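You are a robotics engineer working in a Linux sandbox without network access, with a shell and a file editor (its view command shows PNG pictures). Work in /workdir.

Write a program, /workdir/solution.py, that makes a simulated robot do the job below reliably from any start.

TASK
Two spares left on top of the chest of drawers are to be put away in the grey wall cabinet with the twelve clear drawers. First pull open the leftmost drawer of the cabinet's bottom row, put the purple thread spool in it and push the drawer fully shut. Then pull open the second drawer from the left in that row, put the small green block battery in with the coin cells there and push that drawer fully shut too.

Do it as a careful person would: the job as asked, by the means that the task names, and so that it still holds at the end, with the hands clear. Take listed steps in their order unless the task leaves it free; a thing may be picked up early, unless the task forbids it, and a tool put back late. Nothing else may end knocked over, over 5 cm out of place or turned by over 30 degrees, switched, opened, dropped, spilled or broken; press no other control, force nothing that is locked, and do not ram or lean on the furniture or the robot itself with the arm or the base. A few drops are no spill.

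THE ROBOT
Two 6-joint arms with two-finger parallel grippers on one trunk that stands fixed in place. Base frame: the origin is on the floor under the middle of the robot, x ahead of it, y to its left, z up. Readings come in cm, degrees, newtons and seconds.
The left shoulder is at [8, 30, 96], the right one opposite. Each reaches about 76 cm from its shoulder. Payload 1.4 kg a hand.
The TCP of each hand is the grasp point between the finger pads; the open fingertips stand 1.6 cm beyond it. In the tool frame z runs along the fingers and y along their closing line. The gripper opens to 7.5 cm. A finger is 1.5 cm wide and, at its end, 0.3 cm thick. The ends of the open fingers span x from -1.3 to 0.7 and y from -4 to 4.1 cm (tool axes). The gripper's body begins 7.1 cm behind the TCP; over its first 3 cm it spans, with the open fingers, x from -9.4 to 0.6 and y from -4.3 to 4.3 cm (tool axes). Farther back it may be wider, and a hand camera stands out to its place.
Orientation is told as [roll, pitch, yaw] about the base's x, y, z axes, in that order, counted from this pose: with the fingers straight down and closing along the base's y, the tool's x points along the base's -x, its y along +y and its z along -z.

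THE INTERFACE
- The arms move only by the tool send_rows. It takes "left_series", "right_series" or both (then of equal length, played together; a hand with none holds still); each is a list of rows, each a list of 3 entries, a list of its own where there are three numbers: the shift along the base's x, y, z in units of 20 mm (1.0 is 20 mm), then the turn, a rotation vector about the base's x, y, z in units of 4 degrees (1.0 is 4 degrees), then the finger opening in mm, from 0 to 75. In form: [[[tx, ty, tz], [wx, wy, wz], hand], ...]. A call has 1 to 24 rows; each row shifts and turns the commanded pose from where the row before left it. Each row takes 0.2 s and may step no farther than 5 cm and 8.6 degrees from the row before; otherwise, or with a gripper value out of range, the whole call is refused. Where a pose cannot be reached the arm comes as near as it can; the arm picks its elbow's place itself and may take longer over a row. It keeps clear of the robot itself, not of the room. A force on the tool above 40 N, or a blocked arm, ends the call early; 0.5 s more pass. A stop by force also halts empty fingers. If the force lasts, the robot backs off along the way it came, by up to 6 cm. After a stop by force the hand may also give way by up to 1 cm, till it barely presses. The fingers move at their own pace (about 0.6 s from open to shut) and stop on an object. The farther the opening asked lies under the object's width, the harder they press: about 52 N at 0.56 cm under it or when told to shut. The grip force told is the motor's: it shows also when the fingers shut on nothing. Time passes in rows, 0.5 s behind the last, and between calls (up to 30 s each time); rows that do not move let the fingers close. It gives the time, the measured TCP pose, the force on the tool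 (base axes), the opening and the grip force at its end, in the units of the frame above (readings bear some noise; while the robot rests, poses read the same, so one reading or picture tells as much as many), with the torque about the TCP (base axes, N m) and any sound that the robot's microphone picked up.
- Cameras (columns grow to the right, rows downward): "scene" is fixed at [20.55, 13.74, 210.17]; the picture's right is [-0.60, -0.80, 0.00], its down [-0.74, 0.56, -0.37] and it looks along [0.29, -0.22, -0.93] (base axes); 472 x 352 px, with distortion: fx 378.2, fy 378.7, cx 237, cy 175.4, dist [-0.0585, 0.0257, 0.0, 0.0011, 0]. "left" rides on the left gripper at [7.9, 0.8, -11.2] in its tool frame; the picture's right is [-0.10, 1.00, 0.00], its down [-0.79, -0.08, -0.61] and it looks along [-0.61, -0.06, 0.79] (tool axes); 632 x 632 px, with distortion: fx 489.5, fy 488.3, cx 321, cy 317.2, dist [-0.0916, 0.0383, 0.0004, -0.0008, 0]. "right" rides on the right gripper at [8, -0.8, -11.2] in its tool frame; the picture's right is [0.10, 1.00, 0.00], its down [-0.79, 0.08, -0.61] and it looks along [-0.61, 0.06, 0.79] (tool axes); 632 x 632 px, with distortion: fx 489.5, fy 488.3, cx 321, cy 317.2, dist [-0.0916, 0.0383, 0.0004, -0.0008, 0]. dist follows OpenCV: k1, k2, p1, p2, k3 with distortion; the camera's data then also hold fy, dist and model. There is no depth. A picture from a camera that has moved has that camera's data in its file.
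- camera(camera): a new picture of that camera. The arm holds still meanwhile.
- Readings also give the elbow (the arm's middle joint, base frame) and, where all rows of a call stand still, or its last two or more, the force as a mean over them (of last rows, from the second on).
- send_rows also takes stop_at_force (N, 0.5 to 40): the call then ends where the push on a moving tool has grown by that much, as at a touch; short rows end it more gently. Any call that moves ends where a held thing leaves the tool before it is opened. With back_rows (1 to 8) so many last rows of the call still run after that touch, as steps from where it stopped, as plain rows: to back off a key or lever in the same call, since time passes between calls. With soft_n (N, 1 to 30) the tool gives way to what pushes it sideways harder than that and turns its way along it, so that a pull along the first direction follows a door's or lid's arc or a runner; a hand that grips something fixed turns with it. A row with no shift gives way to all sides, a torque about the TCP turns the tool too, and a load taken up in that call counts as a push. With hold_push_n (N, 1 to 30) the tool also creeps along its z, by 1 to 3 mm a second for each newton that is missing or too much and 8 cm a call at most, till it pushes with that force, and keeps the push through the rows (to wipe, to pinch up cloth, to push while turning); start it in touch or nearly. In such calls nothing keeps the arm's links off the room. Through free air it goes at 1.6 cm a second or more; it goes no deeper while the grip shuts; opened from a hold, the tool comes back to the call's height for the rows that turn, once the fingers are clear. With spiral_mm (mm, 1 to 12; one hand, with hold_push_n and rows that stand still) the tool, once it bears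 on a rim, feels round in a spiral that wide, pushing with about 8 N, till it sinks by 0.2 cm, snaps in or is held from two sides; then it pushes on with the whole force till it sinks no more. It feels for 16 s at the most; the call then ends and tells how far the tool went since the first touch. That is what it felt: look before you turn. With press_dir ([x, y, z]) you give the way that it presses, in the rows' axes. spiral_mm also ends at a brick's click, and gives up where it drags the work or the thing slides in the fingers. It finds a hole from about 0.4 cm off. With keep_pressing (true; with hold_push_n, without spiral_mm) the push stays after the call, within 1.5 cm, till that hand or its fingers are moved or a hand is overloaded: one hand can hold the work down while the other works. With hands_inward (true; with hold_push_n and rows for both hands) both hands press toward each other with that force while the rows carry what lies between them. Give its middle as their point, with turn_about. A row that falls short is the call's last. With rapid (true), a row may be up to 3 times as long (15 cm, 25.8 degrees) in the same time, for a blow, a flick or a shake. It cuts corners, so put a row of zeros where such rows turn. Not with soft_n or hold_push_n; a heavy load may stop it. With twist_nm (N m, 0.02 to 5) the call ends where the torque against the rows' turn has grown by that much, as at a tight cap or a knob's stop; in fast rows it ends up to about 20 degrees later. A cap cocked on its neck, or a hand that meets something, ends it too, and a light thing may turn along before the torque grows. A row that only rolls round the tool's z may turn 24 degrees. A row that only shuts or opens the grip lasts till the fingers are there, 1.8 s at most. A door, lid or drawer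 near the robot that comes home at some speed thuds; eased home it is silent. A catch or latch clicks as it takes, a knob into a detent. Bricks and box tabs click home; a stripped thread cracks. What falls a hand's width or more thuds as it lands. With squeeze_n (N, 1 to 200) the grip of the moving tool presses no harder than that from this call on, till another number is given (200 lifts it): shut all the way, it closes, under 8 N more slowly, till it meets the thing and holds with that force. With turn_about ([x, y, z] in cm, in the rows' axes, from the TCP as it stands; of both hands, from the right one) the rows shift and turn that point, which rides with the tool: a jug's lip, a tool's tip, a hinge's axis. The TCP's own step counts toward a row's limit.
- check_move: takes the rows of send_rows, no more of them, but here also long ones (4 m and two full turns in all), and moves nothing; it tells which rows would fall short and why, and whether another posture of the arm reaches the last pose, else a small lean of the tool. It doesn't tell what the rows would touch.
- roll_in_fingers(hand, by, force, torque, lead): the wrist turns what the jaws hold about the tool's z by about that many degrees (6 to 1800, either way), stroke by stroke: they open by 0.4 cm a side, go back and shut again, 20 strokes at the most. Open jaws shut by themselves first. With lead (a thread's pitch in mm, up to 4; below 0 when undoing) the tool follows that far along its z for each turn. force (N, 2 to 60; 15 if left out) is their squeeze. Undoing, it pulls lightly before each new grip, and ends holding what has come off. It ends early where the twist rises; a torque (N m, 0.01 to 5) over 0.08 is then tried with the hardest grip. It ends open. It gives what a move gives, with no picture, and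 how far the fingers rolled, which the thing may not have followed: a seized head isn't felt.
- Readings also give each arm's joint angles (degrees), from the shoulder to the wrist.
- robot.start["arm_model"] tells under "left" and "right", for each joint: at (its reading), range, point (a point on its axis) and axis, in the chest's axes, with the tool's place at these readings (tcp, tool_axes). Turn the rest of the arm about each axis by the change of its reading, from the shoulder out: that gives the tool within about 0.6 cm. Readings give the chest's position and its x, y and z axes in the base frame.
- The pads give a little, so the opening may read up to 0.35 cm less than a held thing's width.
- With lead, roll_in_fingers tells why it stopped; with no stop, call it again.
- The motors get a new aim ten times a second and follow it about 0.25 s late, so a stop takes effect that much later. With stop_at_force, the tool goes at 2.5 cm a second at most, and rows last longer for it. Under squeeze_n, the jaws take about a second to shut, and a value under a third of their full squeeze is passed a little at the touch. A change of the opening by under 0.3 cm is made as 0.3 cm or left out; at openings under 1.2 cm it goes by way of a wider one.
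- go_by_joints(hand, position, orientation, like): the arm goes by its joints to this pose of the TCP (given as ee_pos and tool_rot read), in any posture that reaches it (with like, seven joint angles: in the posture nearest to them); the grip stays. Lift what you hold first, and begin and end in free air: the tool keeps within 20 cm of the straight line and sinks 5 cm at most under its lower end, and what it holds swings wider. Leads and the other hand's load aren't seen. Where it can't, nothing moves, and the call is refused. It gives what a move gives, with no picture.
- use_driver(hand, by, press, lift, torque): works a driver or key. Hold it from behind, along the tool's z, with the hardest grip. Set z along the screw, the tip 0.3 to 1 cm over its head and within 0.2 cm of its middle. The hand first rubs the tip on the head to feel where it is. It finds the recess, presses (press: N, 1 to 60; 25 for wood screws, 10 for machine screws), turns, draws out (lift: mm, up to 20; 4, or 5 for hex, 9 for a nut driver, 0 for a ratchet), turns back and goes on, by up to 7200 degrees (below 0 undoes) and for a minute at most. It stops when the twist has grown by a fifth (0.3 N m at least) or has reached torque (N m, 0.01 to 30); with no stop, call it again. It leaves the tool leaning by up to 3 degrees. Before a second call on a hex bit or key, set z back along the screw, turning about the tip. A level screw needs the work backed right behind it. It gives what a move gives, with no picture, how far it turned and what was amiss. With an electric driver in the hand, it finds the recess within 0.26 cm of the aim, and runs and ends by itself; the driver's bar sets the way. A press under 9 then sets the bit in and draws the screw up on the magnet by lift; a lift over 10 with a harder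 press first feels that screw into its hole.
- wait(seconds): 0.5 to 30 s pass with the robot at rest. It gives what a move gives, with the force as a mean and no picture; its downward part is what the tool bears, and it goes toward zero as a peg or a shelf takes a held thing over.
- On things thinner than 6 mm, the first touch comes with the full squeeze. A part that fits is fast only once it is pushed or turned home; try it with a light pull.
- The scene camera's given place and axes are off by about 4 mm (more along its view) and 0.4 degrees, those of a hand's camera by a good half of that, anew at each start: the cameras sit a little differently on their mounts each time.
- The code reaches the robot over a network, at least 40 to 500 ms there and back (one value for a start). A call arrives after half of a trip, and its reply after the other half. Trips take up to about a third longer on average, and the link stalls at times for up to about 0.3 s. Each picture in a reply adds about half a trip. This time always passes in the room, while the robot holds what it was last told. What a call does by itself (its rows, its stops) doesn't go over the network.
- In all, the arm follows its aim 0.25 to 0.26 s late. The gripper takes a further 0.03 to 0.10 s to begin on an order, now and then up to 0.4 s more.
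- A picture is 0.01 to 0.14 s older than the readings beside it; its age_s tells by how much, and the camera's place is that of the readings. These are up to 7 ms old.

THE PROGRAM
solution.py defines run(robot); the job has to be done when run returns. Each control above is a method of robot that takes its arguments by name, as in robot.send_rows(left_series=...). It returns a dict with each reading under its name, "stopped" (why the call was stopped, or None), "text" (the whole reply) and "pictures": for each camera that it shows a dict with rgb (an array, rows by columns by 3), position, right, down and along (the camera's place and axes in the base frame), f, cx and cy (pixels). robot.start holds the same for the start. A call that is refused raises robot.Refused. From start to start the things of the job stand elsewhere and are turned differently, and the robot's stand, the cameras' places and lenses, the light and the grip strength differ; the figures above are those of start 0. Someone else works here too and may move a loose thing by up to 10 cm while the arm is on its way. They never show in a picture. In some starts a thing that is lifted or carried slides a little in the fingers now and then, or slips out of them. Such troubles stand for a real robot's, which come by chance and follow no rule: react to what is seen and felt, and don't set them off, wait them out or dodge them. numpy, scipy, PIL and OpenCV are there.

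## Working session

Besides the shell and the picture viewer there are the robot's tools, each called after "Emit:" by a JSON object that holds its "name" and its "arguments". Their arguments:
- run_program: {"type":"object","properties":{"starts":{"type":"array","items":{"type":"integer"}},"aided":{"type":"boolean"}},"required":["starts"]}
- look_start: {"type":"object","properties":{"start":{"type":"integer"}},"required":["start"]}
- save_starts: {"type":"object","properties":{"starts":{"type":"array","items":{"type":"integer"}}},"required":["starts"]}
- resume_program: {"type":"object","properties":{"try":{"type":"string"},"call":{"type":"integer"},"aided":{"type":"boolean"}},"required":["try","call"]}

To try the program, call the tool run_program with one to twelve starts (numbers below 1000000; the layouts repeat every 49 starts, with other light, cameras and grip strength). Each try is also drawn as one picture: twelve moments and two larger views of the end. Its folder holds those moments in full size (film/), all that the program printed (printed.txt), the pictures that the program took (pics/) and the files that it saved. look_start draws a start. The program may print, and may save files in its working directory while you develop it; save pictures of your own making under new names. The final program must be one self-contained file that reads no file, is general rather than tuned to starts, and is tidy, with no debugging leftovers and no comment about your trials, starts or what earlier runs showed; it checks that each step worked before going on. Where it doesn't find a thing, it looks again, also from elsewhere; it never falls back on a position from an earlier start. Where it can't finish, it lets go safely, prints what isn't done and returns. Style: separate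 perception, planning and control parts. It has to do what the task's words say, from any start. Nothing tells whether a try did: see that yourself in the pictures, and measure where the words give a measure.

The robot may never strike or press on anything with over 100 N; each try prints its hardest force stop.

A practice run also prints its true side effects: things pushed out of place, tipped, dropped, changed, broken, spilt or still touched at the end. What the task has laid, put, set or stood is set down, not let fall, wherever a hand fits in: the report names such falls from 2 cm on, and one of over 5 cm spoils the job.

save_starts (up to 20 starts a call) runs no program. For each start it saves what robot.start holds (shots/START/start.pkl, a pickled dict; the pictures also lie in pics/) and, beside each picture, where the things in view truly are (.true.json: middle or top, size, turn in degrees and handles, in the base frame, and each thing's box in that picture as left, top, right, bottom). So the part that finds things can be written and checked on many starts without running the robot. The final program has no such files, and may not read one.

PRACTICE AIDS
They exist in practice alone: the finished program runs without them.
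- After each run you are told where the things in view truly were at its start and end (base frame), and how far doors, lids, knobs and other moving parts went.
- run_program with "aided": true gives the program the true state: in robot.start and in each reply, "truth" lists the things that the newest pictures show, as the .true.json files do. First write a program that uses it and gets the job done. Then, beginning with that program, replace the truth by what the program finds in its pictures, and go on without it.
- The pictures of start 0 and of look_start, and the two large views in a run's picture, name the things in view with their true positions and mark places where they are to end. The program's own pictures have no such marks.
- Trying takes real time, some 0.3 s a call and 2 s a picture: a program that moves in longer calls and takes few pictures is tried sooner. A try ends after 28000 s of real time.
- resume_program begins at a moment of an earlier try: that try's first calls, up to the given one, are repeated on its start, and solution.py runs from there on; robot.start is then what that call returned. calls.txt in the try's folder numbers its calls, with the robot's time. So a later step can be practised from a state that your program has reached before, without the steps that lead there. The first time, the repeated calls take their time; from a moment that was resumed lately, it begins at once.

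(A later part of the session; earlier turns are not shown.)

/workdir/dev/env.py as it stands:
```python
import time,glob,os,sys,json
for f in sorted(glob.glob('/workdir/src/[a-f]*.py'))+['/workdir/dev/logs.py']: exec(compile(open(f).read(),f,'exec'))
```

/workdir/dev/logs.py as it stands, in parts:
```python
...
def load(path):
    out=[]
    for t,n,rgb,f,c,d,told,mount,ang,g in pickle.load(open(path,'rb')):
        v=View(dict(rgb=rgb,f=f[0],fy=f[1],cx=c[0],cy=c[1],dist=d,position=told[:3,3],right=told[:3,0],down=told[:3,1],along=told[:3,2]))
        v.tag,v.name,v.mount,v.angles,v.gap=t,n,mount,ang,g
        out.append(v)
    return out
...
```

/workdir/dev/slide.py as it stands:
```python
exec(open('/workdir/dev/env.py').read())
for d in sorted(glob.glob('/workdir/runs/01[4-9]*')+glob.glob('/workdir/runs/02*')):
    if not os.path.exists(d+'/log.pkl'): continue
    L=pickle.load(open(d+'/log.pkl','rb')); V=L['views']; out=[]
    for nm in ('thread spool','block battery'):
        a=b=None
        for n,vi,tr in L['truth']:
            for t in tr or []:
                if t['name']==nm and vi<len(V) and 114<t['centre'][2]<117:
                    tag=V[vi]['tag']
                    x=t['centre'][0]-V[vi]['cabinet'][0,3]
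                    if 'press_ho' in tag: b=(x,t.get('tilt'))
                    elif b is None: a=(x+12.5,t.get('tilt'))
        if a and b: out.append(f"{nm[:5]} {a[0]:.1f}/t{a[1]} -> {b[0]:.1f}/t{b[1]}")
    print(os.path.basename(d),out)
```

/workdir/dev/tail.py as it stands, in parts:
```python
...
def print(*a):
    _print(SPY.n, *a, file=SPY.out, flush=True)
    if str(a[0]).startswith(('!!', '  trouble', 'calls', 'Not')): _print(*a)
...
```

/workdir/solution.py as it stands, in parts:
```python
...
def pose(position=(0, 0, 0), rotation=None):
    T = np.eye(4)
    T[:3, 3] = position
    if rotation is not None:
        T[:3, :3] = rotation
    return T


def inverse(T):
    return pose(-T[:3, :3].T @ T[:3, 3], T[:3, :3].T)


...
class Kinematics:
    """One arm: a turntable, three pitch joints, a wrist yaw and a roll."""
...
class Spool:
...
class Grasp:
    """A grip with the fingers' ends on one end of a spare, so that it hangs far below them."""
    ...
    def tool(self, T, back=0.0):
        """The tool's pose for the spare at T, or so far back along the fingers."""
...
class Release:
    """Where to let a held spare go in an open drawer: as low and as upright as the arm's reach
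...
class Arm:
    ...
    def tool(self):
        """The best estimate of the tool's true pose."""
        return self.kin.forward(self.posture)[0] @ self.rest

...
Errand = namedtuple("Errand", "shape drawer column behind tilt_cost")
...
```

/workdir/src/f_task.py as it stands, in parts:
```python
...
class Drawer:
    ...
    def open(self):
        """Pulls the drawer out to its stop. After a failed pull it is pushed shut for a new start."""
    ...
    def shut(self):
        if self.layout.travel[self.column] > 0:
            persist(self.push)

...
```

```bash
cd /workdir && cat > dev/caps.py <<'EOF'
exec(open('/workdir/dev/env.py').read())
import collections
names=collections.Counter()
for pat in sys.argv[1:]:
  for d in sorted(glob.glob(f'/workdir/runs/{pat}*')):
    if not os.path.exists(d+'/log.pkl'): continue
    L=pickle.load(open(d+'/log.pkl','rb')); V=L['views']; print(os.path.basename(d)); last={}
    for n,vi,tr in L['truth']:
        row=[]
        for t in tr or []:
            names[t['name']]+=1
            if ('cap' in t['name'] or 'coin' in t['name']) and vi<len(V):
                c=np.array(t['centre'])-V[-1]['cabinet'][:3,3]
                row.append(f"{t['name'][:4]}{t['name'][-2:]} {c[0]:.1f},{c[1]:.1f},{c[2]:.1f} t{t.get('tilt')}")
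        if row and row!=last: print('  ',n,V[vi]['tag'][:20],row); last=row
print(names)
EOF
python dev/caps.py 022_start999 015_start16 018_start25 | cut -c1-260
```

```text
022_start999
   4 find_bearings<survey ['valvap 4.7,-5.7,1.3 t0', 'valvap 4.7,-8.7,1.3 t0']
   12 sight_cabinet<calibr ['valvap 4.7,-5.7,1.3 t0', 'valvap 4.7,-8.7,1.3 t0', 'valvap 8.2,-5.7,1.3 t0', 'valvap 8.2,-8.7,1.3 t0', 'new ll 4.6,-17.1,0.9 t0']
   21 sight_cabinet<calibr ['new ll 4.6,-17.1,0.9 t0', 'valvap 4.7,-8.7,1.3 t0', 'valvap 4.7,-5.7,1.3 t0', 'valvap 8.2,-8.7,1.3 t0']
   23 sight_cabinet<calibr ['new ll 4.6,-17.1,0.9 t0', 'valvap 4.7,-8.7,1.3 t0', 'valvap 4.7,-5.7,1.3 t0', 'new ll 8.8,-17.0,0.9 t0', 'valvap 8.2,-8.7,1.3 t0', 'valvap 8.2,-5.7,1.3 t0']
   30 sight_cabinet<take_t ['valvap 4.7,-5.7,1.3 t0', 'valvap 4.7,-8.7,1.3 t0', 'valvap 8.2,-5.7,1.3 t0', 'valvap 8.2,-8.7,1.3 t0', 'new ll 4.6,-17.1,0.9 t0', 'new ll 8.8,-17.0,0.9 t0']
   42 sight_cabinet<front< ['valvap -7.8,-5.7,1.3 t0', 'valvap -7.8,-8.7,1.3 t0', 'valvap -4.3,-5.7,1.3 t0', 'valvap -4.3,-8.7,1.3 t0', 'new ll 4.6,-17.1,0.9 t0', 'new ll 8.8,-17.0,0.9 t0']
   45 overlook<confirmed<l ['valvap -7.8,-5.7,1.3 t0', 'valvap -7.8,-8.7,1.3 t0', 'valvap -4.3,-5.7,1.3 t0', 'valvap -4.3,-8.7,1.3 t0']
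   51 follow<close_in<fetc ['valvap -7.8,-5.7,1.3 t0', 'valvap -7.8,-8.7,1.3 t0', 'valvap -4.3,-5.7,1.3 t0', 'valvap -4.3,-8.7,1.3 t0', 'new ll 4.6,-17.1,0.9 t0']
   70 put_in<stow<carried_ ['valvap -7.8,-5.7,1.3 t0', 'valvap -7.8,-8.7,1.3 t0', 'valvap -4.3,-5.7,1.3 t0', 'valvap -4.3,-8.7,1.3 t0', 'new ll 4.6,-17.1,0.9 t0', 'new ll 8.8,-17.0,0.9 t0']
   82 sight_cabinet<press_ ['valvap 8.4,-10.5,1.3 t0', 'new ll 4.6,-17.1,0.9 t0', 'valvap 11.3,-10.4,1.3 t0', 'valvap 11.3,-3.6,1.3 t0', 'new ll 8.8,-17.0,0.9 t0', 'valvap 13.2,-4.1,1.3 t0']
   85 sight_cabinet<take_t ['new ll 4.6,-17.1,0.9 t0', 'new ll 8.8,-17.0,0.9 t0', 'valvap 8.4,-10.5,1.3 t0', 'valvap 11.3,-10.4,1.3 t0', 'valvap 11.3,-3.6,1.3 t0']
   100 sight_cabinet<front< ['new ll -7.8,-17.1,0.9 t0', 'new ll -3.7,-17.0,0.9 t0', 'valvap 8.4,-10.5,1.3 t0']
   103 overlook<confirmed<l ['new ll -7.8,-17.1,0.9 t0', 'new ll -3.7,-17.0,0.9 t0']
   112 follow<close_in<fetc ['new ll -7.8,-17.1,0.9 t0', 'new ll -3.7,-17.0,0.9 t0', 'valvap 8.4,-10.5,1.3 t0']
   117 check_hold<fetch<sto ['new ll -7.8,-17.1,0.9 t0', 'new ll -3.7,-17.0,0.9 t0', 'valvap 8.4,-10.5,1.3 t0', 'valvap 11.3,-10.4,1.3 t0']
   120 sight_cabinet<put_in ['new ll -7.8,-17.1,0.9 t0', 'new ll -3.7,-17.0,0.9 t0']
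   123 sight_cabinet<put_in ['new ll -7.8,-17.1,0.9 t0', 'new ll -3.7,-17.0,0.9 t0', 'valvap 8.4,-10.5,1.3 t0']
   130 put_in<stow<carried_ ['new ll -3.6,-17.1,0.9 t0', 'new ll -10.9,-17.9,0.9 t0', 'valvap 8.4,-10.5,1.3 t0']
   133 sight_cabinet<front< ['new ll -10.9,-17.9,0.9 t0', 'new ll -3.6,-17.1,0.9 t0', 'valvap 8.4,-10.5,1.3 t0']
   141 sight_cabinet<press_ ['new ll 1.9,-18.0,0.9 t0', 'new ll 9.7,-17.1,0.9 t0', 'valvap 8.4,-10.5,1.3 t0', 'valvap 11.3,-10.4,1.3 t0']
015_start16
   4 lookout<find_bearing ['valvap 4.5,-3.9,1.4 t0']
   12 sight_cabinet<calibr ['valvap 4.5,-3.9,1.4 t0', 'valvap 4.5,-6.9,1.4 t0', 'valvap 8.0,-3.9,1.4 t0', 'valvap 8.0,-6.9,1.4 t0', 'new ll 4.4,-15.3,1.0 t0']
   14 sight_cabinet<calibr ['valvap 4.5,-3.9,1.4 t0', 'valvap 4.5,-6.9,1.4 t0', 'valvap 8.0,-3.9,1.4 t0', 'new ll 4.4,-15.3,1.0 t0', 'valvap 8.0,-6.9,1.4 t0']
   21 sight_cabinet<calibr ['new ll 4.4,-15.3,1.0 t0', 'valvap 4.5,-6.9,1.4 t0', 'valvap 4.5,-3.9,1.4 t0', 'valvap 8.0,-6.9,1.4 t0']
   23 sight_cabinet<calibr ['new ll 4.4,-15.3,1.0 t0', 'valvap 4.5,-6.9,1.4 t0', 'valvap 4.5,-3.9,1.4 t0', 'new ll 8.6,-15.2,1.0 t0', 'valvap 8.0,-6.9,1.4 t0', 'valvap 8.0,-3.9,1.4 t0']
   30 sight_cabinet<take_t ['valvap 4.5,-3.9,1.4 t0', 'valvap 4.5,-6.9,1.4 t0', 'valvap 8.0,-3.9,1.4 t0', 'valvap 8.0,-6.9,1.4 t0', 'new ll 4.4,-15.3,1.0 t0']
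   42 sight_cabinet<front< ['valvap -8.0,-3.9,1.4 t0', 'valvap -8.0,-6.9,1.4 t0', 'valvap -4.5,-3.9,1.4 t0', 'valvap -4.5,-6.9,1.4 t0', 'new ll 4.4,-15.3,1.0 t0', 'new ll 8.6,-15.2,1.0 t0']
   45 overlook<<lambda><lo ['valvap -8.0,-3.9,1.4 t0', 'valvap -8.0,-6.9,1.4 t0', 'valvap -4.5,-3.9,1.4 t0', 'new ll 4.4,-15.3,1.0 t0']
   47 follow<close_in<fetc ['valvap -8.0,-3.9,1.4 t0', 'valvap -8.0,-6.9,1.4 t0', 'valvap -4.5,-3.9,1.4 t0']
   49 follow<close_in<fetc ['valvap -8.0,-3.9,1.4 t0', 'valvap -4.5,-3.9,1.4 t0', 'valvap -8.0,-6.9,1.4 t0']
   54 check_hold<fetch<sto ['valvap -8.0,-3.9,1.4 t0', 'valvap -4.5,-3.9,1.4 t0', 'valvap -8.0,-6.9,1.4 t0', 'valvap -4.5,-6.9,1.4 t0']
   57 sight_cabinet<put_in ['valvap -8.0,-3.9,1.4 t0', 'valvap -8.0,-6.9,1.4 t0', 'valvap -4.5,-3.9,1.4 t0', 'new ll 4.4,-15.3,1.0 t0']
   63 put_in<stow<carried_ ['valvap -8.0,-3.9,1.4 t0', 'valvap -8.0,-6.9,1.4 t0', 'valvap -4.5,-3.9,1.4 t0', 'valvap -4.5,-6.9,1.4 t0', 'new ll 4.4,-15.3,1.0 t0']
   65 put_in<stow<carried_ ['valvap -8.0,-3.9,1.4 t0', 'valvap -8.0,-6.9,1.4 t0', 'valvap -4.5,-3.9,1.4 t0', 'new ll 4.4,-15.3,1.0 t0']
   68 sight_cabinet<front< ['valvap -8.0,-3.9,1.4 t0', 'valvap -8.0,-6.9,1.4 t0', 'valvap -4.5,-3.9,1.4 t0', 'new ll 4.4,-15.3,1.0 t0', 'new ll 8.6,-15.2,1.0 t0']
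   77 sight_cabinet<press_ ['valvap 7.2,-8.6,1.4 t0', 'valvap 9.1,-8.2,1.4 t0', 'new ll 4.4,-15.3,1.0 t0', 'valvap 12.7,-3.8,1.4 t0', 'new ll 8.6,-15.2,1.0 t0', 'valvap 13.5,-2.5,1.4 t0']
   81 sight_cabinet<take_t ['new ll 4.4,-15.3,1.0 t0', 'new ll 8.6,-15.2,1.0 t0', 'valvap 7.2,-8.6,1.4 t0', 'valvap 9.1,-8.2,1.4 t0']
   83 sight_cabinet<take_t ['new ll 4.4,-15.3,1.0 t0', 'new ll 8.6,-15.2,1.0 t0', 'valvap 7.2,-8.6,1.4 t0', 'valvap 9.1,-8.2,1.4 t0', 'valvap 12.7,-3.8,1.4 t0']
   96 sight_cabinet<front< ['new ll -7.8,-15.3,1.0 t0', 'new ll -3.7,-15.2,1.0 t0', 'valvap 7.2,-8.6,1.4 t0', 'valvap 9.1,-8.2,1.4 t0']
   99 overlook<<lambda><lo ['new ll -7.8,-15.3,1.0 t0', 'new ll -3.7,-15.2,1.0 t0', 'valvap 7.2,-8.6,1.4 t0']
   103 follow<close_in<fetc ['new ll -7.8,-15.3,1.0 t0', 'new ll -3.7,-15.2,1.0 t0', 'valvap 7.2,-8.6,1.4 t0', 'valvap 9.1,-8.2,1.4 t0']
   105 follow<close_in<fetc ['new ll -7.8,-15.3,1.0 t0', 'new ll -3.7,-15.2,1.0 t0', 'valvap 7.2,-8.6,1.4 t0']
   108 check_hold<fetch<sto ['new ll -7.8,-15.3,1.0 t0', 'new ll -3.7,-15.2,1.0 t0', 'valvap 7.2,-8.6,1.4 t0', 'valvap 9.1,-8.2,1.4 t0']
   111 sight_cabinet<put_in ['new ll -7.8,-15.3,1.0 t0', 'new ll -3.7,-15.2,1.0 t0']
   114 sight_cabinet<put_in ['new ll -7.8,-15.3,1.0 t0', 'new ll -3.7,-15.2,1.0 t0', 'valvap 7.2,-8.6,1.4 t0']
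   119 put_in<stow<carried_ ['new ll -7.8,-15.3,1.0 t0', 'new ll -3.7,-15.2,1.0 t0', 'valvap 7.2,-8.6,1.4 t0', 'valvap 9.1,-8.2,1.4 t0']
   121 put_in<stow<carried_ ['new ll -3.4,-15.3,1.0 t0', 'new ll -10.8,-15.8,1.0 t0', 'valvap 7.2,-8.6,1.4 t0', 'valvap 9.1,-8.2,1.4 t0']
   124 sight_cabinet<front< ['new ll -10.8,-15.8,1.0 t0', 'new ll -3.4,-15.3,1.0 t0', 'valvap 7.2,-8.6,1.4 t0', 'valvap 9.1,-8.2,1.4 t0']
   133 sight_cabinet<press_ ['new ll 1.8,-15.8,1.0 t0', 'valvap 7.2,-8.6,1.4 t0', 'new ll 9.6,-15.3,1.0 t0', 'valvap 9.1,-8.2,1.4 t0']
018_start25
   12 sight_cabinet<calibr ['valvap 3.4,-1.8,1.3 t0', 'valvap 3.4,-4.8,1.3 t0', 'valvap 6.9,-1.8,1.3 t0', 'valvap 6.9,-4.8,1.3 t0', 'new ll 3.3,-13.2,0.9 t0']
   14 sight_cabinet<calibr ['valvap 3.4,-1.8,1.3 t0', 'valvap 3.4,-4.8,1.3 t0', 'valvap 6.9,-1.8,1.3 t0', 'new ll 3.3,-13.2,0.9 t0', 'valvap 6.9,-4.8,1.3 t0']
   21 sight_cabinet<calibr ['new ll 3.3,-13.2,0.9 t0', 'valvap 3.4,-4.8,1.3 t0', 'valvap 3.4,-1.8,1.3 t0']
   23 sight_cabinet<calibr ['new ll 3.3,-13.2,0.9 t0', 'valvap 3.4,-4.8,1.3 t0', 'valvap 3.4,-1.8,1.3 t0', 'new ll 7.5,-13.1,0.9 t0', 'valvap 6.9,-4.8,1.3 t0', 'valvap 6.9,-1.8,1.3 t0']
   30 sight_cabinet<take_t ['valvap 3.4,-1.8,1.3 t0', 'valvap 3.4,-4.8,1.3 t0', 'valvap 6.9,-1.8,1.3 t0', 'valvap 6.9,-4.8,1.3 t0', 'new ll 3.3,-13.2,0.9 t0', 'new ll 7.5,-13.1,0.9 t0']
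   43 sight_cabinet<front< ['valvap -9.1,-1.8,1.3 t0', 'valvap -9.1,-4.8,1.3 t0', 'valvap -5.6,-1.8,1.3 t0', 'valvap -5.6,-4.8,1.3 t0', 'new ll 3.3,-13.2,0.9 t0']
   46 overlook<confirmed<l ['valvap -9.1,-1.8,1.3 t0', 'valvap -9.1,-4.8,1.3 t0', 'valvap -5.6,-1.8,1.3 t0', 'valvap -5.6,-4.8,1.3 t0']
   48 follow<close_in<fetc ['valvap -9.1,-4.8,1.3 t0', 'valvap -9.1,-1.8,1.3 t0', 'valvap -5.6,-4.8,1.3 t0', 'valvap -5.6,-1.8,1.3 t0']
   61 sight_cabinet<put_in ['valvap -9.1,-1.8,1.3 t0', 'valvap -9.1,-4.8,1.3 t0', 'valvap -5.6,-1.8,1.3 t0', 'valvap -5.6,-4.8,1.3 t0', 'new ll 3.3,-13.2,0.9 t0']
   71 put_in<stow<carried_ ['valvap -9.0,-1.8,1.3 t0', 'valvap -9.0,-4.8,1.3 t0', 'valvap -5.5,-1.8,1.3 t0', 'valvap -5.5,-4.8,1.3 t0', 'new ll 3.3,-13.2,0.9 t0']
   73 put_in<stow<carried_ ['valvap -6.2,-1.2,1.3 t0', 'valvap -5.3,-1.9,1.3 t0', 'valvap -5.5,-4.8,1.3 t0', 'valvap -4.5,-3.2,1.3 t0', 'new ll 3.3,-13.2,0.9 t0']
   76 sight_cabinet<front< ['valvap -6.3,-1.2,1.3 t0', 'valvap -5.6,-4.8,1.3 t0', 'valvap -5.4,-1.9,1.3 t0', 'valvap -4.6,-3.2,1.3 t0', 'new ll 3.3,-13.2,0.9 t0']
   83 sight_cabinet<press_ ['new ll 3.3,-13.2,0.9 t0', 'valvap 9.1,0.3,1.3 t0', 'valvap 10.1,-0.1,1.3 t0', 'valvap 11.1,-0.4,1.3 t0', 'new ll 7.5,-13.1,0.9 t0', 'valvap 12.6,-6.6,1.3 t0']
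   87 sight_cabinet<take_t ['new ll 3.3,-13.2,0.9 t0', 'new ll 7.5,-13.1,0.9 t0', 'valvap 12.7,-6.6,1.3 t0', 'valvap 9.3,0.3,1.3 t0']
   89 sight_cabinet<take_t ['new ll 3.3,-13.2,0.9 t0', 'new ll 7.5,-13.1,0.9 t0', 'valvap 12.7,-6.6,1.3 t0', 'valvap 9.3,0.3,1.3 t0', 'valvap 10.3,-0.1,1.3 t0']
   98 sight_cabinet<front< ['new ll -9.1,-13.2,0.9 t0', 'new ll -5.0,-13.1,0.9 t0']
   105 follow<close_in<fetc ['new ll -9.1,-13.2,0.9 t0', 'new ll -5.0,-13.1,0.9 t0', 'valvap 9.3,0.3,1.3 t0']
   117 sight_cabinet<put_in ['new ll -9.1,-13.2,0.9 t0', 'new ll -5.0,-13.1,0.9 t0']
   129 put_in<stow<carried_ ['new ll -10.6,-12.4,0.9 t0', 'new ll -4.7,-13.1,0.9 t0']
   140 sight_cabinet<press_ ['new ll 2.5,-12.4,0.9 t0', 'new ll 8.4,-13.1,0.9 t0', 'valvap 12.7,-6.6,1.3 t0', 'valvap 9.3,0.3,1.3 t0']
Counter({'valve cap': 333, 'new coin cell': 199, 'bottom left parts cabinet drawer': 148, 'thread spool': 148, 'bottom second parts cabinet drawer': 148, 'block battery': 148, 'lid': 135, 'bottom left parts cabinet drawer inside': 132, 'bottom second parts cab
```

```bash
cd /workdir
cat > dev/disp.py <<'EOF'
# displacement of caps / coin cells inside their drawers: after the drop and after shutting
exec(open('/workdir/dev/env.py').read())
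import itertools
def worst(A,B):
    if not len(B) or not len(A): return -1
    return min(max(np.linalg.norm(A[i]-b) for i,b in zip(p,B)) for p in itertools.permutations(range(len(A)),len(B)))
for pat in sys.argv[1:]:
  for d in sorted(glob.glob(f'/workdir/runs/{pat}*')):
    if not os.path.exists(d+'/log.pkl'): continue
    L=pickle.load(open(d+'/log.pkl','rb')); V=L['views']; out=[]
    for nm,dr,item in (('valve cap','bottom left parts cabinet drawer','thread spool'),('new coin cell','bottom second parts cabinet drawer','block battery')):
        home=None; res={}; dc=None; where={}; tilt=0
        for n,vi,tr in L['truth']:
            if not tr or vi>=len(V): continue
            D=[t for t in tr if t['name']==dr]
            if not D: continue
            dc=np.array(D[0]['centre'])
            if home is None: shut=dc.copy(); home=np.array([[-2.8,1.5],[-2.8,-1.5],[.7,1.5],[.7,-1.5]] if nm=='valve cap' else [[-2.9,0],[1.3,0.1]]); h0=None
            P=np.array([(np.array(t['centre'])-dc)[:2] for t in tr if t['name']==nm and abs(t['centre'][1]-dc[1])<4.5 and abs(t['centre'][2]-dc[2])<4.5]).reshape(-1,2)
            tilt=max([tilt]+[t.get('tilt',0) for t in tr if t['name']==nm])
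            it=[t for t in tr if t['name']==item and 114<t['centre'][2]<117]
            phase='before' if not it else 'shut' if abs(dc[0]-shut[0])<1 else 'drop'
            if phase=='before' and len(P)==len(home) and 'drop' not in res: home=P
            elif it: res[phase]=max(res.get(phase,-1),worst(home,P)); where[phase]=(it[0]['centre'][0]-dc[0]+7.15,it[0].get('tilt'))
        f=lambda k:f"{res.get(k,-1):4.1f} (at {where.get(k,(0,0))[0]:4.1f} t{where.get(k,(0,0))[1]:<3})"
        out.append(f"{nm[-4:]} drop {f('drop')} shut {f('shut')} tilt {tilt:<3}"+(' !!' if res.get('shut',0)>5 else '   '))
    print(os.path.basename(d).ljust(14),' | '.join(out))
EOF
python dev/disp.py 014 015 016 017 018 02; python - <<'EOF'
exec(open('/workdir/dev/env.py').read())
L=pickle.load(open('/workdir/runs/022_start999/log.pkl','rb'))
for n,vi,tr in L['truth']:
    if n==42:
        seen=set()
        for t in tr:
            if t['name'] not in seen and any(k in t['name'] for k in('cap','coin','bottom left')): print(t); seen.add(t['name'])
EOF
```

```text
014_start1      cap drop  2.5 (at  9.0 t90 ) shut  2.7 (at  9.1 t90 ) tilt 0      | cell drop  1.3 (at  3.1 t99 ) shut  4.9 (at  6.9 t100) tilt 0     
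014_start3      cap drop  2.4 (at  7.5 t90 ) shut  6.3 (at  7.3 t90 ) tilt 0   !! | cell drop  1.1 (at  5.3 t11 ) shut  1.2 (at  6.3 t0  ) tilt 0     
014_start35     cap drop  2.5 (at  5.9 t90 ) shut  2.7 (at  5.9 t90 ) tilt 0      | cell drop  2.2 (at  3.5 t80 ) shut  2.3 (at  4.6 t83 ) tilt 0     
014_start5      cap drop  0.0 (at  2.4 t0  ) shut  0.6 (at  2.9 t0  ) tilt 0      | cell drop  2.8 (at  3.0 t90 ) shut  2.5 (at  3.8 t90 ) tilt 0     
014_start7      cap drop  6.3 (at  5.2 t90 ) shut  6.2 (at  5.1 t90 ) tilt 0   !! | cell drop  1.4 (at  2.8 t90 ) shut  1.8 (at  3.4 t90 ) tilt 0     
015_start10     cap drop  2.9 (at  6.6 t90 ) shut  3.4 (at  6.7 t90 ) tilt 0      | cell drop  3.1 (at  3.3 t90 ) shut  2.7 (at  5.4 t90 ) tilt 12    
015_start12     cap drop  3.0 (at  3.5 t90 ) shut  3.1 (at  3.5 t90 ) tilt 0      | cell drop  0.8 (at  2.8 t90 ) shut -1.0 (at  3.2 t90 ) tilt 0     
015_start15     cap drop  0.0 (at  2.3 t0  ) shut  0.8 (at  2.8 t0  ) tilt 0      | cell drop  0.6 (at  2.7 t90 ) shut  1.4 (at  4.4 t90 ) tilt 17    
015_start16     cap drop  0.0 (at  1.9 t0  ) shut  5.8 (at 10.9 t0  ) tilt 0   !! | cell drop  3.1 (at  3.8 t82 ) shut  2.7 (at  5.8 t90 ) tilt 0     
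015_start8      cap drop  0.1 (at  3.1 t0  ) shut  0.1 (at  3.1 t0  ) tilt 0      | cell drop  0.2 (at 11.1 t98 ) shut  0.3 (at 11.7 t97 ) tilt 9     
015_start9      cap drop  2.1 (at  4.7 t90 ) shut  2.2 (at  5.3 t90 ) tilt 0      | cell drop -1.0 (at  0.0 t0  ) shut -1.0 (at  0.0 t0  ) tilt 0     
016_start15     cap drop  0.1 (at  4.2 t90 ) shut  2.5 (at  3.9 t90 ) tilt 0      | cell drop  3.0 (at 10.2 t90 ) shut  1.5 (at 10.9 t90 ) tilt 0     
016_start17     cap drop  2.2 (at  5.3 t90 ) shut  2.2 (at  5.2 t90 ) tilt 0      | cell drop  0.9 (at  4.4 t90 ) shut  0.9 (at  4.4 t90 ) tilt 0     
016_start18     cap drop  0.0 (at  1.9 t0  ) shut  5.1 (at  8.4 t0  ) tilt 0   !! | cell drop  0.8 (at  2.7 t100) shut  1.9 (at  3.9 t100) tilt 0     
016_start19     cap drop  0.0 (at  2.5 t0  ) shut  0.7 (at  3.2 t0  ) tilt 0      | cell drop  0.6 (at  2.8 t98 ) shut  1.8 (at  3.7 t98 ) tilt 0     
016_start20     cap drop  5.3 (at  7.0 t90 ) shut  5.5 (at  6.4 t90 ) tilt 0   !! | cell drop  0.3 (at  2.5 t101) shut  1.0 (at  3.4 t102) tilt 0     
016_start9      cap drop  3.4 (at  8.2 t90 ) shut  3.5 (at  8.3 t90 ) tilt 0      | cell drop  2.2 (at 10.5 t90 ) shut  2.3 (at 10.7 t90 ) tilt 0     
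017_start11     cap drop  1.9 (at  7.4 t90 ) shut  2.6 (at  7.9 t90 ) tilt 0      | cell drop  3.3 (at  3.3 t90 ) shut  1.3 (at  4.1 t90 ) tilt 0     
017_start21     cap drop  4.4 (at  7.2 t90 ) shut  5.5 (at  7.4 t90 ) tilt 0   !! | cell drop  1.6 (at  2.4 t90 ) shut  5.4 (at  5.4 t90 ) tilt 0   !!
017_start22     cap drop  0.4 (at  3.2 t0  ) shut  0.7 (at  3.4 t0  ) tilt 0      | cell drop  1.4 (at  3.0 t90 ) shut  1.8 (at  3.6 t90 ) tilt 0     
017_start23     cap drop  6.2 (at  8.4 t90 ) shut  5.8 (at  8.6 t90 ) tilt 0   !! | cell drop  0.9 (at  2.9 t98 ) shut  0.8 (at  3.8 t98 ) tilt 0     
017_start24     cap drop  4.7 (at  5.3 t90 ) shut  5.0 (at  5.4 t90 ) tilt 0      | cell drop  2.2 (at  2.8 t90 ) shut  3.5 (at  7.6 t90 ) tilt 0     
017_start25     cap drop  3.0 (at  3.6 t90 ) shut  5.5 (at  5.6 t90 ) tilt 90  !! | cell drop  1.5 (at  2.5 t90 ) shut  1.5 (at  3.6 t90 ) tilt 0     
017_start26     cap drop  2.9 (at  5.3 t90 ) shut  2.9 (at  5.4 t90 ) tilt 0      | cell drop  0.3 (at 11.9 t90 ) shut  0.3 (at 12.1 t90 ) tilt 0     
017_start27     cap drop  1.5 (at  6.8 t90 ) shut  1.4 (at  6.8 t90 ) tilt 0      | cell drop  3.1 (at  4.0 t90 ) shut  0.4 (at  4.3 t90 ) tilt 0     
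018_start21     cap drop  2.2 (at  8.0 t90 ) shut  1.8 (at  8.4 t90 ) tilt 0      | cell drop  0.3 (at  1.7 t0  ) shut  4.9 (at  6.6 t0  ) tilt 0     
018_start25     cap drop  3.5 (at  2.6 t90 ) shut  7.6 (at 10.3 t90 ) tilt 0   !! | cell drop  1.7 (at  3.5 t90 ) shut  1.2 (at  4.2 t90 ) tilt 0     
018_start28     cap drop  0.0 (at  4.0 t90 ) shut  0.2 (at  4.4 t90 ) tilt 0      | cell drop  0.2 (at 11.8 t97 ) shut  0.1 (at 12.2 t90 ) tilt 3     
018_start29     cap drop  3.2 (at  6.1 t90 ) shut  3.2 (at  5.9 t90 ) tilt 0      | cell drop  1.8 (at  8.4 t90 ) shut  1.5 (at  9.1 t90 ) tilt 0     
018_start30     cap drop  3.5 (at  5.3 t90 ) shut  4.1 (at  5.7 t90 ) tilt 0      | cell drop  2.3 (at  2.5 t89 ) shut  2.7 (at  6.1 t81 ) tilt 0     
018_start31     cap drop  3.8 (at  7.6 t90 ) shut  4.1 (at  7.8 t90 ) tilt 0      | cell drop  3.4 (at  3.5 t90 ) shut  2.3 (at  3.9 t90 ) tilt 0     
020_start32     cap drop  5.9 (at  5.2 t90 ) shut  6.1 (at  6.2 t90 ) tilt 0   !! | cell drop  0.4 (at 11.8 t84 ) shut  0.5 (at 11.7 t84 ) tilt 7     
020_start34     cap drop  5.6 (at  6.0 t90 ) shut  5.7 (at  5.9 t90 ) tilt 0   !! | cell drop  0.3 (at 10.7 t80 ) shut  0.3 (at 10.9 t82 ) tilt 0     
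020_start36     cap drop  0.0 (at  1.5 t180) shut  2.8 (at  4.9 t180) tilt 0      | cell drop  0.1 (at 11.0 t82 ) shut  0.8 (at 11.9 t82 ) tilt 5     
020_start37     cap drop  2.0 (at  4.7 t90 ) shut  2.0 (at  4.7 t90 ) tilt 0      | cell drop  2.9 (at  8.5 t90 ) shut  3.3 (at  9.3 t90 ) tilt 0     
021_start490    cap drop  4.7 (at  5.6 t90 ) shut  4.8 (at  5.7 t90 ) tilt 0      | cell drop  1.0 (at  3.3 t90 ) shut  0.9 (at  3.7 t90 ) tilt 0     
021_start492    cap drop  3.4 (at  6.3 t90 ) shut  3.9 (at  6.7 t90 ) tilt 0      | cell drop  0.3 (at 11.9 t97 ) shut  0.8 (at 11.8 t97 ) tilt 3     
021_start494    cap drop  2.3 (at  6.7 t90 ) shut  2.5 (at  6.7 t90 ) tilt 0      | cell drop -1.0 (at  0.0 t0  ) shut -1.0 (at  0.0 t0  ) tilt 0     
021_start497    cap drop  4.4 (at  7.8 t90 ) shut  5.0 (at  8.2 t90 ) tilt 0   !! | cell drop  0.7 (at  3.5 t90 ) shut  0.6 (at  3.9 t90 ) tilt 0     
021_start498    cap drop  1.6 (at  5.1 t90 ) shut  1.6 (at  4.9 t90 ) tilt 0      | cell drop  2.2 (at  3.6 t98 ) shut  2.0 (at  3.2 t98 ) tilt 0     
021_start501    cap drop  1.7 (at  8.5 t90 ) shut  1.8 (at  9.2 t90 ) tilt 0      | cell drop  0.1 (at  2.5 t100) shut  3.0 (at  5.6 t101) tilt 0     
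022_start983    cap drop  4.4 (at 10.5 t90 ) shut  4.8 (at  9.8 t90 ) tilt 0      | cell drop  2.5 (at  8.7 t90 ) shut  1.9 (at  9.4 t90 ) tilt 0     
022_start992    cap drop  2.5 (at  6.1 t90 ) shut  2.5 (at  6.7 t90 ) tilt 0      | cell drop  1.8 (at  3.2 t90 ) shut  2.2 (at  2.8 t90 ) tilt 0     
022_start993    cap drop  5.7 (at  8.6 t90 ) shut  5.9 (at  8.9 t90 ) tilt 0   !! | cell drop  1.4 (at  3.6 t90 ) shut  1.6 (at  4.3 t90 ) tilt 7     
022_start995    cap drop  0.0 (at  1.9 t0  ) shut  0.6 (at  2.8 t0  ) tilt 0      | cell drop  1.1 (at 10.9 t81 ) shut  0.6 (at 11.4 t83 ) tilt 3     
022_start996    cap drop  2.8 (at  9.4 t90 ) shut  3.0 (at  8.9 t90 ) tilt 0      | cell drop  2.8 (at 11.8 t97 ) shut  2.9 (at 11.9 t97 ) tilt 0     
022_start999    cap drop  0.0 (at  2.0 t0  ) shut  6.8 (at  9.9 t0  ) tilt 0   !! | cell drop  3.2 (at  2.5 t90 ) shut  2.8 (at  4.2 t90 ) tilt 0     
{'name': 'bottom left parts cabinet drawer', 'centre': [59.9, 11.6, 117.0], 'handles': [[51.5, 11.5, 118.6]], 'moves': 'slides', 'axis': [-1.0, 0.0, 0.0], 'now': 12.47, 'shut_open': [0.0, 12.5]}
{'name': 'bottom left parts cabinet drawer inside', 'top': [60.0, 11.6, 114.2], 'size': [8.3, 14.5], 'yaw': -90.0}
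{'name': 'valve cap', 'centre': [57.0, 13.0, 114.8], 'size': [1.1, 1.1, 1.2], 'yaw': -90.0, 'tilt': 0, 'foot_top_z': [114.2, 115.4]}
{'name': 'new coin cell', 'centre': [69.4, 1.6, 114.4], 'size': [2.9, 2.4, 0.5], 'yaw': -90.0, 'tilt': 0, 'foot_top_z': [114.2, 114.7]}
```

```bash
cd /workdir
cat > dev/land.py <<'EOF'
exec(open('/workdir/dev/env.py').read())
rows=[]
for pat in sys.argv[1:]:
  for d in sorted(glob.glob(f'/workdir/runs/{pat}*')):
    if not os.path.exists(d+'/log.pkl'): continue
    L=pickle.load(open(d+'/log.pkl','rb')); V=L['views']; S=[]
    for n,vi,tr in L['truth']:
        if tr and vi<len(V) and V[vi]['tag'].startswith('put_in'):
            D=[t for t in tr if t['name']=='bottom left parts cabinet drawer']; s=[t for t in tr if t['name']=='thread spool']
            if D and s and D[0]['now']>10: S.append((np.array(s[0]['centre'])-D[0]['centre']+[7.15,0,2.8],s[0],V[vi]))
    if len(S)>=2:
        a,b=S[-2:]; z=a[2]['tool'][:3,2]
        rows.append((a[1]['tilt'],f"{os.path.basename(d):13} {a[2]['name'][0]} dip {np.degrees(np.arcsin(-z[2])):4.1f} hd {np.degrees(np.arctan2(z[1],z[0])):5.1f} fall {a[1]['foot_top_z'][0]-114.2:.1f} tilt {a[1]['tilt']:<3} at {a[0][0]:.1f},{a[0][1]:4.1f} -> {b[0][0]:4.1f},{b[0][1]:4.1f} t{b[1]['tilt']}"))
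for r in sorted(rows): print(r[1])
print(a[1])
EOF
python dev/land.py 014 015 016 017 018 02
```

```text
015_start12   l dip 25.1 hd -24.5 fall 4.5 tilt 0   at 2.2, 0.6 ->  3.5, 0.2 t90
014_start35   l dip 25.1 hd   0.3 fall 3.3 tilt 1   at 2.0, 0.1 ->  5.9,-1.2 t90
015_start15   l dip 23.0 hd  -0.8 fall 3.8 tilt 1   at 2.2, 0.1 ->  2.3, 0.2 t0
015_start16   l dip 23.3 hd -20.0 fall 3.6 tilt 1   at 2.0, 0.2 ->  1.9, 0.2 t0
016_start15   l dip 23.3 hd  -5.6 fall 3.9 tilt 1   at 1.9, 0.2 ->  4.2, 1.9 t90
016_start18   l dip 23.1 hd  -0.7 fall 3.9 tilt 1   at 2.1,-0.1 ->  1.9, 0.0 t0
016_start19   l dip 24.0 hd   2.7 fall 3.6 tilt 1   at 2.5, 0.1 ->  2.5, 0.1 t0
022_start995  l dip 23.0 hd   0.0 fall 3.8 tilt 1   at 2.2, 0.1 ->  1.9, 0.1 t0
022_start999  l dip 24.1 hd   2.6 fall 3.9 tilt 1   at 2.0, 0.1 ->  2.0, 0.0 t0
017_start11   l dip 23.2 hd   0.5 fall 3.6 tilt 2   at 2.2, 0.2 ->  7.4,-0.3 t90
018_start29   l dip 23.1 hd  -4.8 fall 4.0 tilt 2   at 2.1, 0.1 ->  6.1, 0.5 t90
021_start494  r dip 22.9 hd   8.2 fall 3.6 tilt 2   at 2.3,-0.2 ->  6.7,-0.6 t90
021_start501  l dip 22.9 hd   0.7 fall 3.7 tilt 2   at 2.2, 0.1 ->  8.5, 1.3 t90
014_start5    l dip 21.7 hd -20.8 fall 3.6 tilt 3   at 2.6, 0.0 ->  2.4, 0.2 t0
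017_start27   l dip 21.8 hd  -1.7 fall 3.5 tilt 3   at 2.3, 0.1 ->  6.7, 0.4 t90
018_start28   l dip 21.4 hd -22.3 fall 3.7 tilt 3   at 2.3, 0.3 ->  4.0, 0.0 t90
021_start498  l dip 21.7 hd  -6.5 fall 3.9 tilt 3   at 2.0, 0.3 ->  5.0,-1.7 t90
022_start992  l dip 21.7 hd  -7.6 fall 3.5 tilt 3   at 2.2, 0.0 ->  6.0,-0.3 t90
022_start996  l dip 22.2 hd -12.2 fall 3.5 tilt 3   at 2.3, 0.2 ->  9.4, 1.8 t90
015_start10   l dip 19.8 hd -16.3 fall 3.9 tilt 5   at 2.3, 0.4 ->  6.6,-0.8 t90
016_start9    l dip 19.2 hd -19.5 fall 3.8 tilt 5   at 2.4, 0.3 ->  8.2, 1.7 t90
017_start24   l dip 20.2 hd -22.3 fall 4.3 tilt 5   at 2.2, 0.2 ->  5.3,-0.8 t90
018_start30   l dip 19.8 hd -21.7 fall 3.7 tilt 5   at 2.5, 0.1 ->  5.3, 1.5 t90
021_start490  l dip 19.5 hd -23.3 fall 3.8 tilt 5   at 2.4, 0.3 ->  5.5, 2.7 t90
022_start993  r dip 19.2 hd  22.1 fall 3.5 tilt 5   at 2.5, 0.0 ->  8.6,-1.3 t90
014_start1    l dip 19.2 hd -16.6 fall 3.7 tilt 6   at 2.3, 0.3 ->  9.0, 1.5 t90
014_start3    l dip 18.1 hd -24.9 fall 4.2 tilt 6   at 2.3, 0.2 ->  7.5, 1.1 t90
016_start17   l dip 18.2 hd -24.7 fall 4.2 tilt 6   at 2.2, 0.1 ->  5.3, 0.2 t90
016_start20   l dip 18.0 hd -15.0 fall 4.0 tilt 6   at 2.2, 0.2 ->  7.0, 0.9 t90
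017_start26   l dip 19.3 hd -19.2 fall 4.0 tilt 6   at 2.3, 0.1 ->  5.3, 1.4 t90
020_start37   l dip 19.0 hd -21.4 fall 3.6 tilt 6   at 2.5, 0.2 ->  4.7, 1.3 t90
014_start7    l dip 18.1 hd -17.1 fall 4.1 tilt 7   at 2.3, 0.2 ->  5.2,-1.3 t90
015_start9    l dip 18.2 hd -22.8 fall 3.7 tilt 7   at 2.4, 0.4 ->  4.7, 1.9 t90
017_start23   l dip 17.8 hd -23.4 fall 3.9 tilt 7   at 2.3,-0.1 ->  8.5, 0.5 t90
021_start497  l dip 17.7 hd -25.4 fall 4.4 tilt 7   at 2.4, 0.1 ->  7.8, 1.1 t90
017_start22   l dip 17.4 hd -13.3 fall 3.8 tilt 8   at 2.4, 0.0 ->  3.2,-0.3 t0
021_start492  r dip 17.8 hd  24.8 fall 4.1 tilt 8   at 2.4,-0.3 ->  6.2, 0.3 t90
022_start983  l dip 17.1 hd -24.7 fall 4.0 tilt 8   at 2.4, 0.2 -> 10.5, 1.6 t90
018_start31   l dip 16.8 hd -23.3 fall 4.0 tilt 9   at 2.4, 0.2 ->  7.6,-0.1 t90
017_start21   l dip 25.4 hd  -9.9 fall 3.5 tilt 10  at 2.7, 0.1 ->  7.2, 1.1 t90
015_start8    l dip 20.0 hd  -1.6 fall 3.1 tilt 11  at 2.3,-0.2 ->  3.0, 0.0 t0
018_start21   l dip 22.8 hd   0.0 fall 3.4 tilt 13  at 2.4,-0.1 ->  8.0, 0.3 t90
017_start25   r dip 16.2 hd  23.4 fall 4.1 tilt 20  at 2.7,-0.3 ->  3.6, 1.1 t90
018_start25   l dip 17.4 hd -24.9 fall 3.7 tilt 26  at 2.9, 0.2 ->  2.5,-0.5 t90
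020_start34   l dip 14.9 hd  -5.7 fall 3.9 tilt 136 at 3.8,-0.1 ->  6.0, 1.0 t90
020_start32   l dip 13.2 hd  -8.8 fall 4.0 tilt 146 at 3.3, 0.1 ->  5.2,-0.1 t90
020_start36   l dip  5.6 hd   0.2 fall 4.4 tilt 164 at 2.9, 0.1 ->  1.5, 0.2 t180
{'name': 'thread spool', 'centre': [54.6, 11.7, 120.2], 'size': [2.8, 2.8, 4.3], 'yaw': -109.0, 'tilt': 1, 'foot_top_z': [118.1, 122.4]}
```

```bash
cd /workdir && cat dev/env.py; cat > dev/t13.py <<'EOF'
exec(open('/workdir/dev/env.py').read())
import solution as S
L=pickle.load(open('/workdir/runs/022_start999/log.pkl','rb')); st=L['start']
chest=S.pose(st["chest position"], np.array(st["chest axes"]).T)
kins={n:S.Kinematics(st['arm_model'][n],chest) for n in('left','right')}
k=kins['left']; print(k.upper,k.fore,k.neck,k.wrist,k.shoulder,k.foot)
sp=S.Spool(); T=S.pose([45,0,88.15])
g=S.Grasp(sp,T,25,0); held=S.inverse(g.tool(T))@T
for x in (59,64):
  for y in (-3.4,1.6,6.5,11.6):
    dr=S.pose([x+.8-12.5,y,113.27]); row=[]
    for behind in (2.0,2.6,3.1,4.5,6.1,8,10.3):
        best=None
        for n in kins:
            S.Release.MOST_FALL=9
            r=S.Release(kins[n],dr,S.Errand(sp,'',0,behind,0.0),held,2.8)
            if r.cost<np.inf and (best is None or r.cost<best.cost): best=r
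        row.append(f"{behind}: {best.fall:.1f}@{best.dip:.0f}" if best else f'{behind}: ------')
    print(x,y,' | '.join(row))
EOF
python dev/t13.py; ls runs/022_start999/film runs/022_start999/pics | head -80 | tr '\n' ' '
```

```text
import time,glob,os,sys,json
for f in sorted(glob.glob('/workdir/src/[a-f]*.py'))+['/workdir/dev/logs.py']: exec(compile(open(f).read(),f,'exec'))
26.394688859692963 25.226710051055015 7.401480153928482 [ -4.41  -0.   -16.64] [ 2.   95.99] [ 6.01 29.98]
59 -3.4 2.0: 3.7@22 | 2.6: 3.5@22 | 3.1: 3.4@26 | 4.5: 2.8@24 | 6.1: 2.3@20 | 8: 1.8@19 | 10.3: 1.4@17
59 1.6 2.0: 3.8@20 | 2.6: 3.6@20 | 3.1: 3.5@19 | 4.5: 3.0@22 | 6.1: 2.6@18 | 8: 2.3@16 | 10.3: 1.9@14
59 6.5 2.0: 3.7@27 | 2.6: 3.4@27 | 3.1: 3.1@27 | 4.5: 2.5@27 | 6.1: 1.9@24 | 8: 1.2@23 | 10.3: 0.6@21
59 11.6 2.0: 3.2@30 | 2.6: 2.9@30 | 3.1: 2.6@30 | 4.5: 1.8@30 | 6.1: 0.9@30 | 8: 0.1@29 | 10.3: -0.0@25
64 -3.4 2.0: 3.8@16 | 2.6: 3.8@16 | 3.1: 3.6@18 | 4.5: 3.3@17 | 6.1: 3.1@13 | 8: 3.0@10 | 10.3: 3.2@7
64 1.6 2.0: 3.9@14 | 2.6: 3.8@17 | 3.1: 3.7@14 | 4.5: 3.4@15 | 6.1: 3.3@11 | 8: 3.3@8 | 10.3: 3.7@4
64 6.5 2.0: 3.8@20 | 2.6: 3.7@19 | 3.1: 3.5@19 | 4.5: 3.1@18 | 6.1: 2.7@17 | 8: 2.5@14 | 10.3: 2.5@11
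64 11.6 2.0: 3.7@24 | 2.6: 3.5@24 | 3.1: 3.2@24 | 4.5: 2.7@23 | 6.1: 2.2@22 | 8: 1.6@20 | 10.3: 1.4@17
runs/022_start999/film: 00_0s.png 01_18s.png 02_32s.png 03_54s.png 04_71s.png 05_93s.png 06_109s.png 07_132s.png 08_158s.png 09_186s.png 10_209s.png 11_235s.png  runs/022_start999/pics: 000_left.json 000_left.png 000_right.json 000_right.png 000_scene.json 000_scene.png 005_left.json 005_left.png 012_right.json 012_right.png 016_left.json 016_left.png 018_left.json 018_left.png 021_left.json 021_left.png 023_left.json 023_left.png 027_right.json 027_right.png 029_right.json 029_right.png 032_right.json 032_right.png 034_right.json 034_right.png 038_left.json 038_left.png 041_left.json 041_left.png 054_left.json 054_left.png 055_left.json 055_left.png 057_left.json 057_left.png 060_left.json 060_left.png 062_left.json 062_left.png 064_left.json 064_left.png 069_left.json 069_left.png 071_left.json 071_left.png 075_left.json 075_left.png 079_left.json 079_left.png 080_left.json 080_left.png 082_left.json 082_left.png 083_left.json 083_left.png 087_left.json 087_left.png 089_left.json 089_left.png 093_left.json 093_left.png 094_left.json 094_left.png 096_left.json 
```

```bash
cd /workdir && cat dev/logs.py; python - <<'EOF'
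exec(open('/workdir/dev/env.py').read())
L=pickle.load(open('/workdir/runs/021_start494/log.pkl','rb')); V=L['views']
ims=[cv2.imdecode(v['rgb'],1)[...,::-1] for v in V if v['tag'].startswith('put_in')]
cv2.imwrite('dev/z.png',np.hstack([ims[0],ims[2]]))
EOF
```

```text
import pickle,numpy as np,cv2
def load(path):
    out=[]
    for t,n,rgb,f,c,d,told,mount,ang,g in pickle.load(open(path,'rb')):
        v=View(dict(rgb=rgb,f=f[0],fy=f[1],cx=c[0],cy=c[1],dist=d,position=told[:3,3],right=told[:3,0],down=told[:3,1],along=told[:3,2]))
        v.tag,v.name,v.mount,v.angles,v.gap=t,n,mount,ang,g
        out.append(v)
    return out
def show(ims,cols=3,gain=1.25,path='/workdir/dev/z.png',scale=1):
    ims=[np.clip((i[...,::-1]/255)**0.75*gain*255,0,255).astype(np.uint8) for i in ims]
    while len(ims)%cols: ims.append(ims[0]*0)
    m=np.vstack([np.hstack(ims[i:i+cols]) for i in range(0,len(ims),cols)])
    cv2.imwrite(path,cv2.resize(m,None,fx=scale,fy=scale,interpolation=cv2.INTER_AREA if scale<1 else cv2.INTER_CUBIC))
def draw(v,shape,T,k=3,size=200):
    c=v.project(T[:3,3]); pts=v.project(apply(T,shape.outline(apply(inverse(T),v.pose[:3,3]))[0]))
    k=600/max(np.ptp(pts,axis=0).max()*1.8,30)
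    M=np.array([[-k,0,300+k*c[0]],[0,-k,300+k*c[1]]])
    im=cv2.warpAffine(v.rgb,M,(600,600),flags=cv2.INTER_CUBIC)
    for p in pts: cv2.circle(im,tuple(np.rint(M@[*p,1]).astype(int).tolist()),2,(255,0,0),-1)
    return im
np.set_printoptions(precision=2,suppress=True,linewidth=200)
def load2(path):
    L=pickle.load(open(path if path.endswith('pkl') else glob.glob(f'/workdir/runs/*{path}')[-1]+'/log.pkl','rb'));out=[]
    for d in L['views']:
        t=d['told'];v=View(dict(rgb=cv2.imdecode(d['rgb'],1),f=d['focal'][0],fy=d['focal'][1],cx=d['centre'][0],cy=d['centre'][1],dist=d['dist'],position=t[:3,3],right=t[:3,0],down=t[:3,1],along=t[:3,2]))
        v.__dict__.update({k:x for k,x in d.items() if k!='rgb'}); v.free=gripper_mask(v,v.tool,v.gap); out.append(v)
    L['views']=out;return L
```

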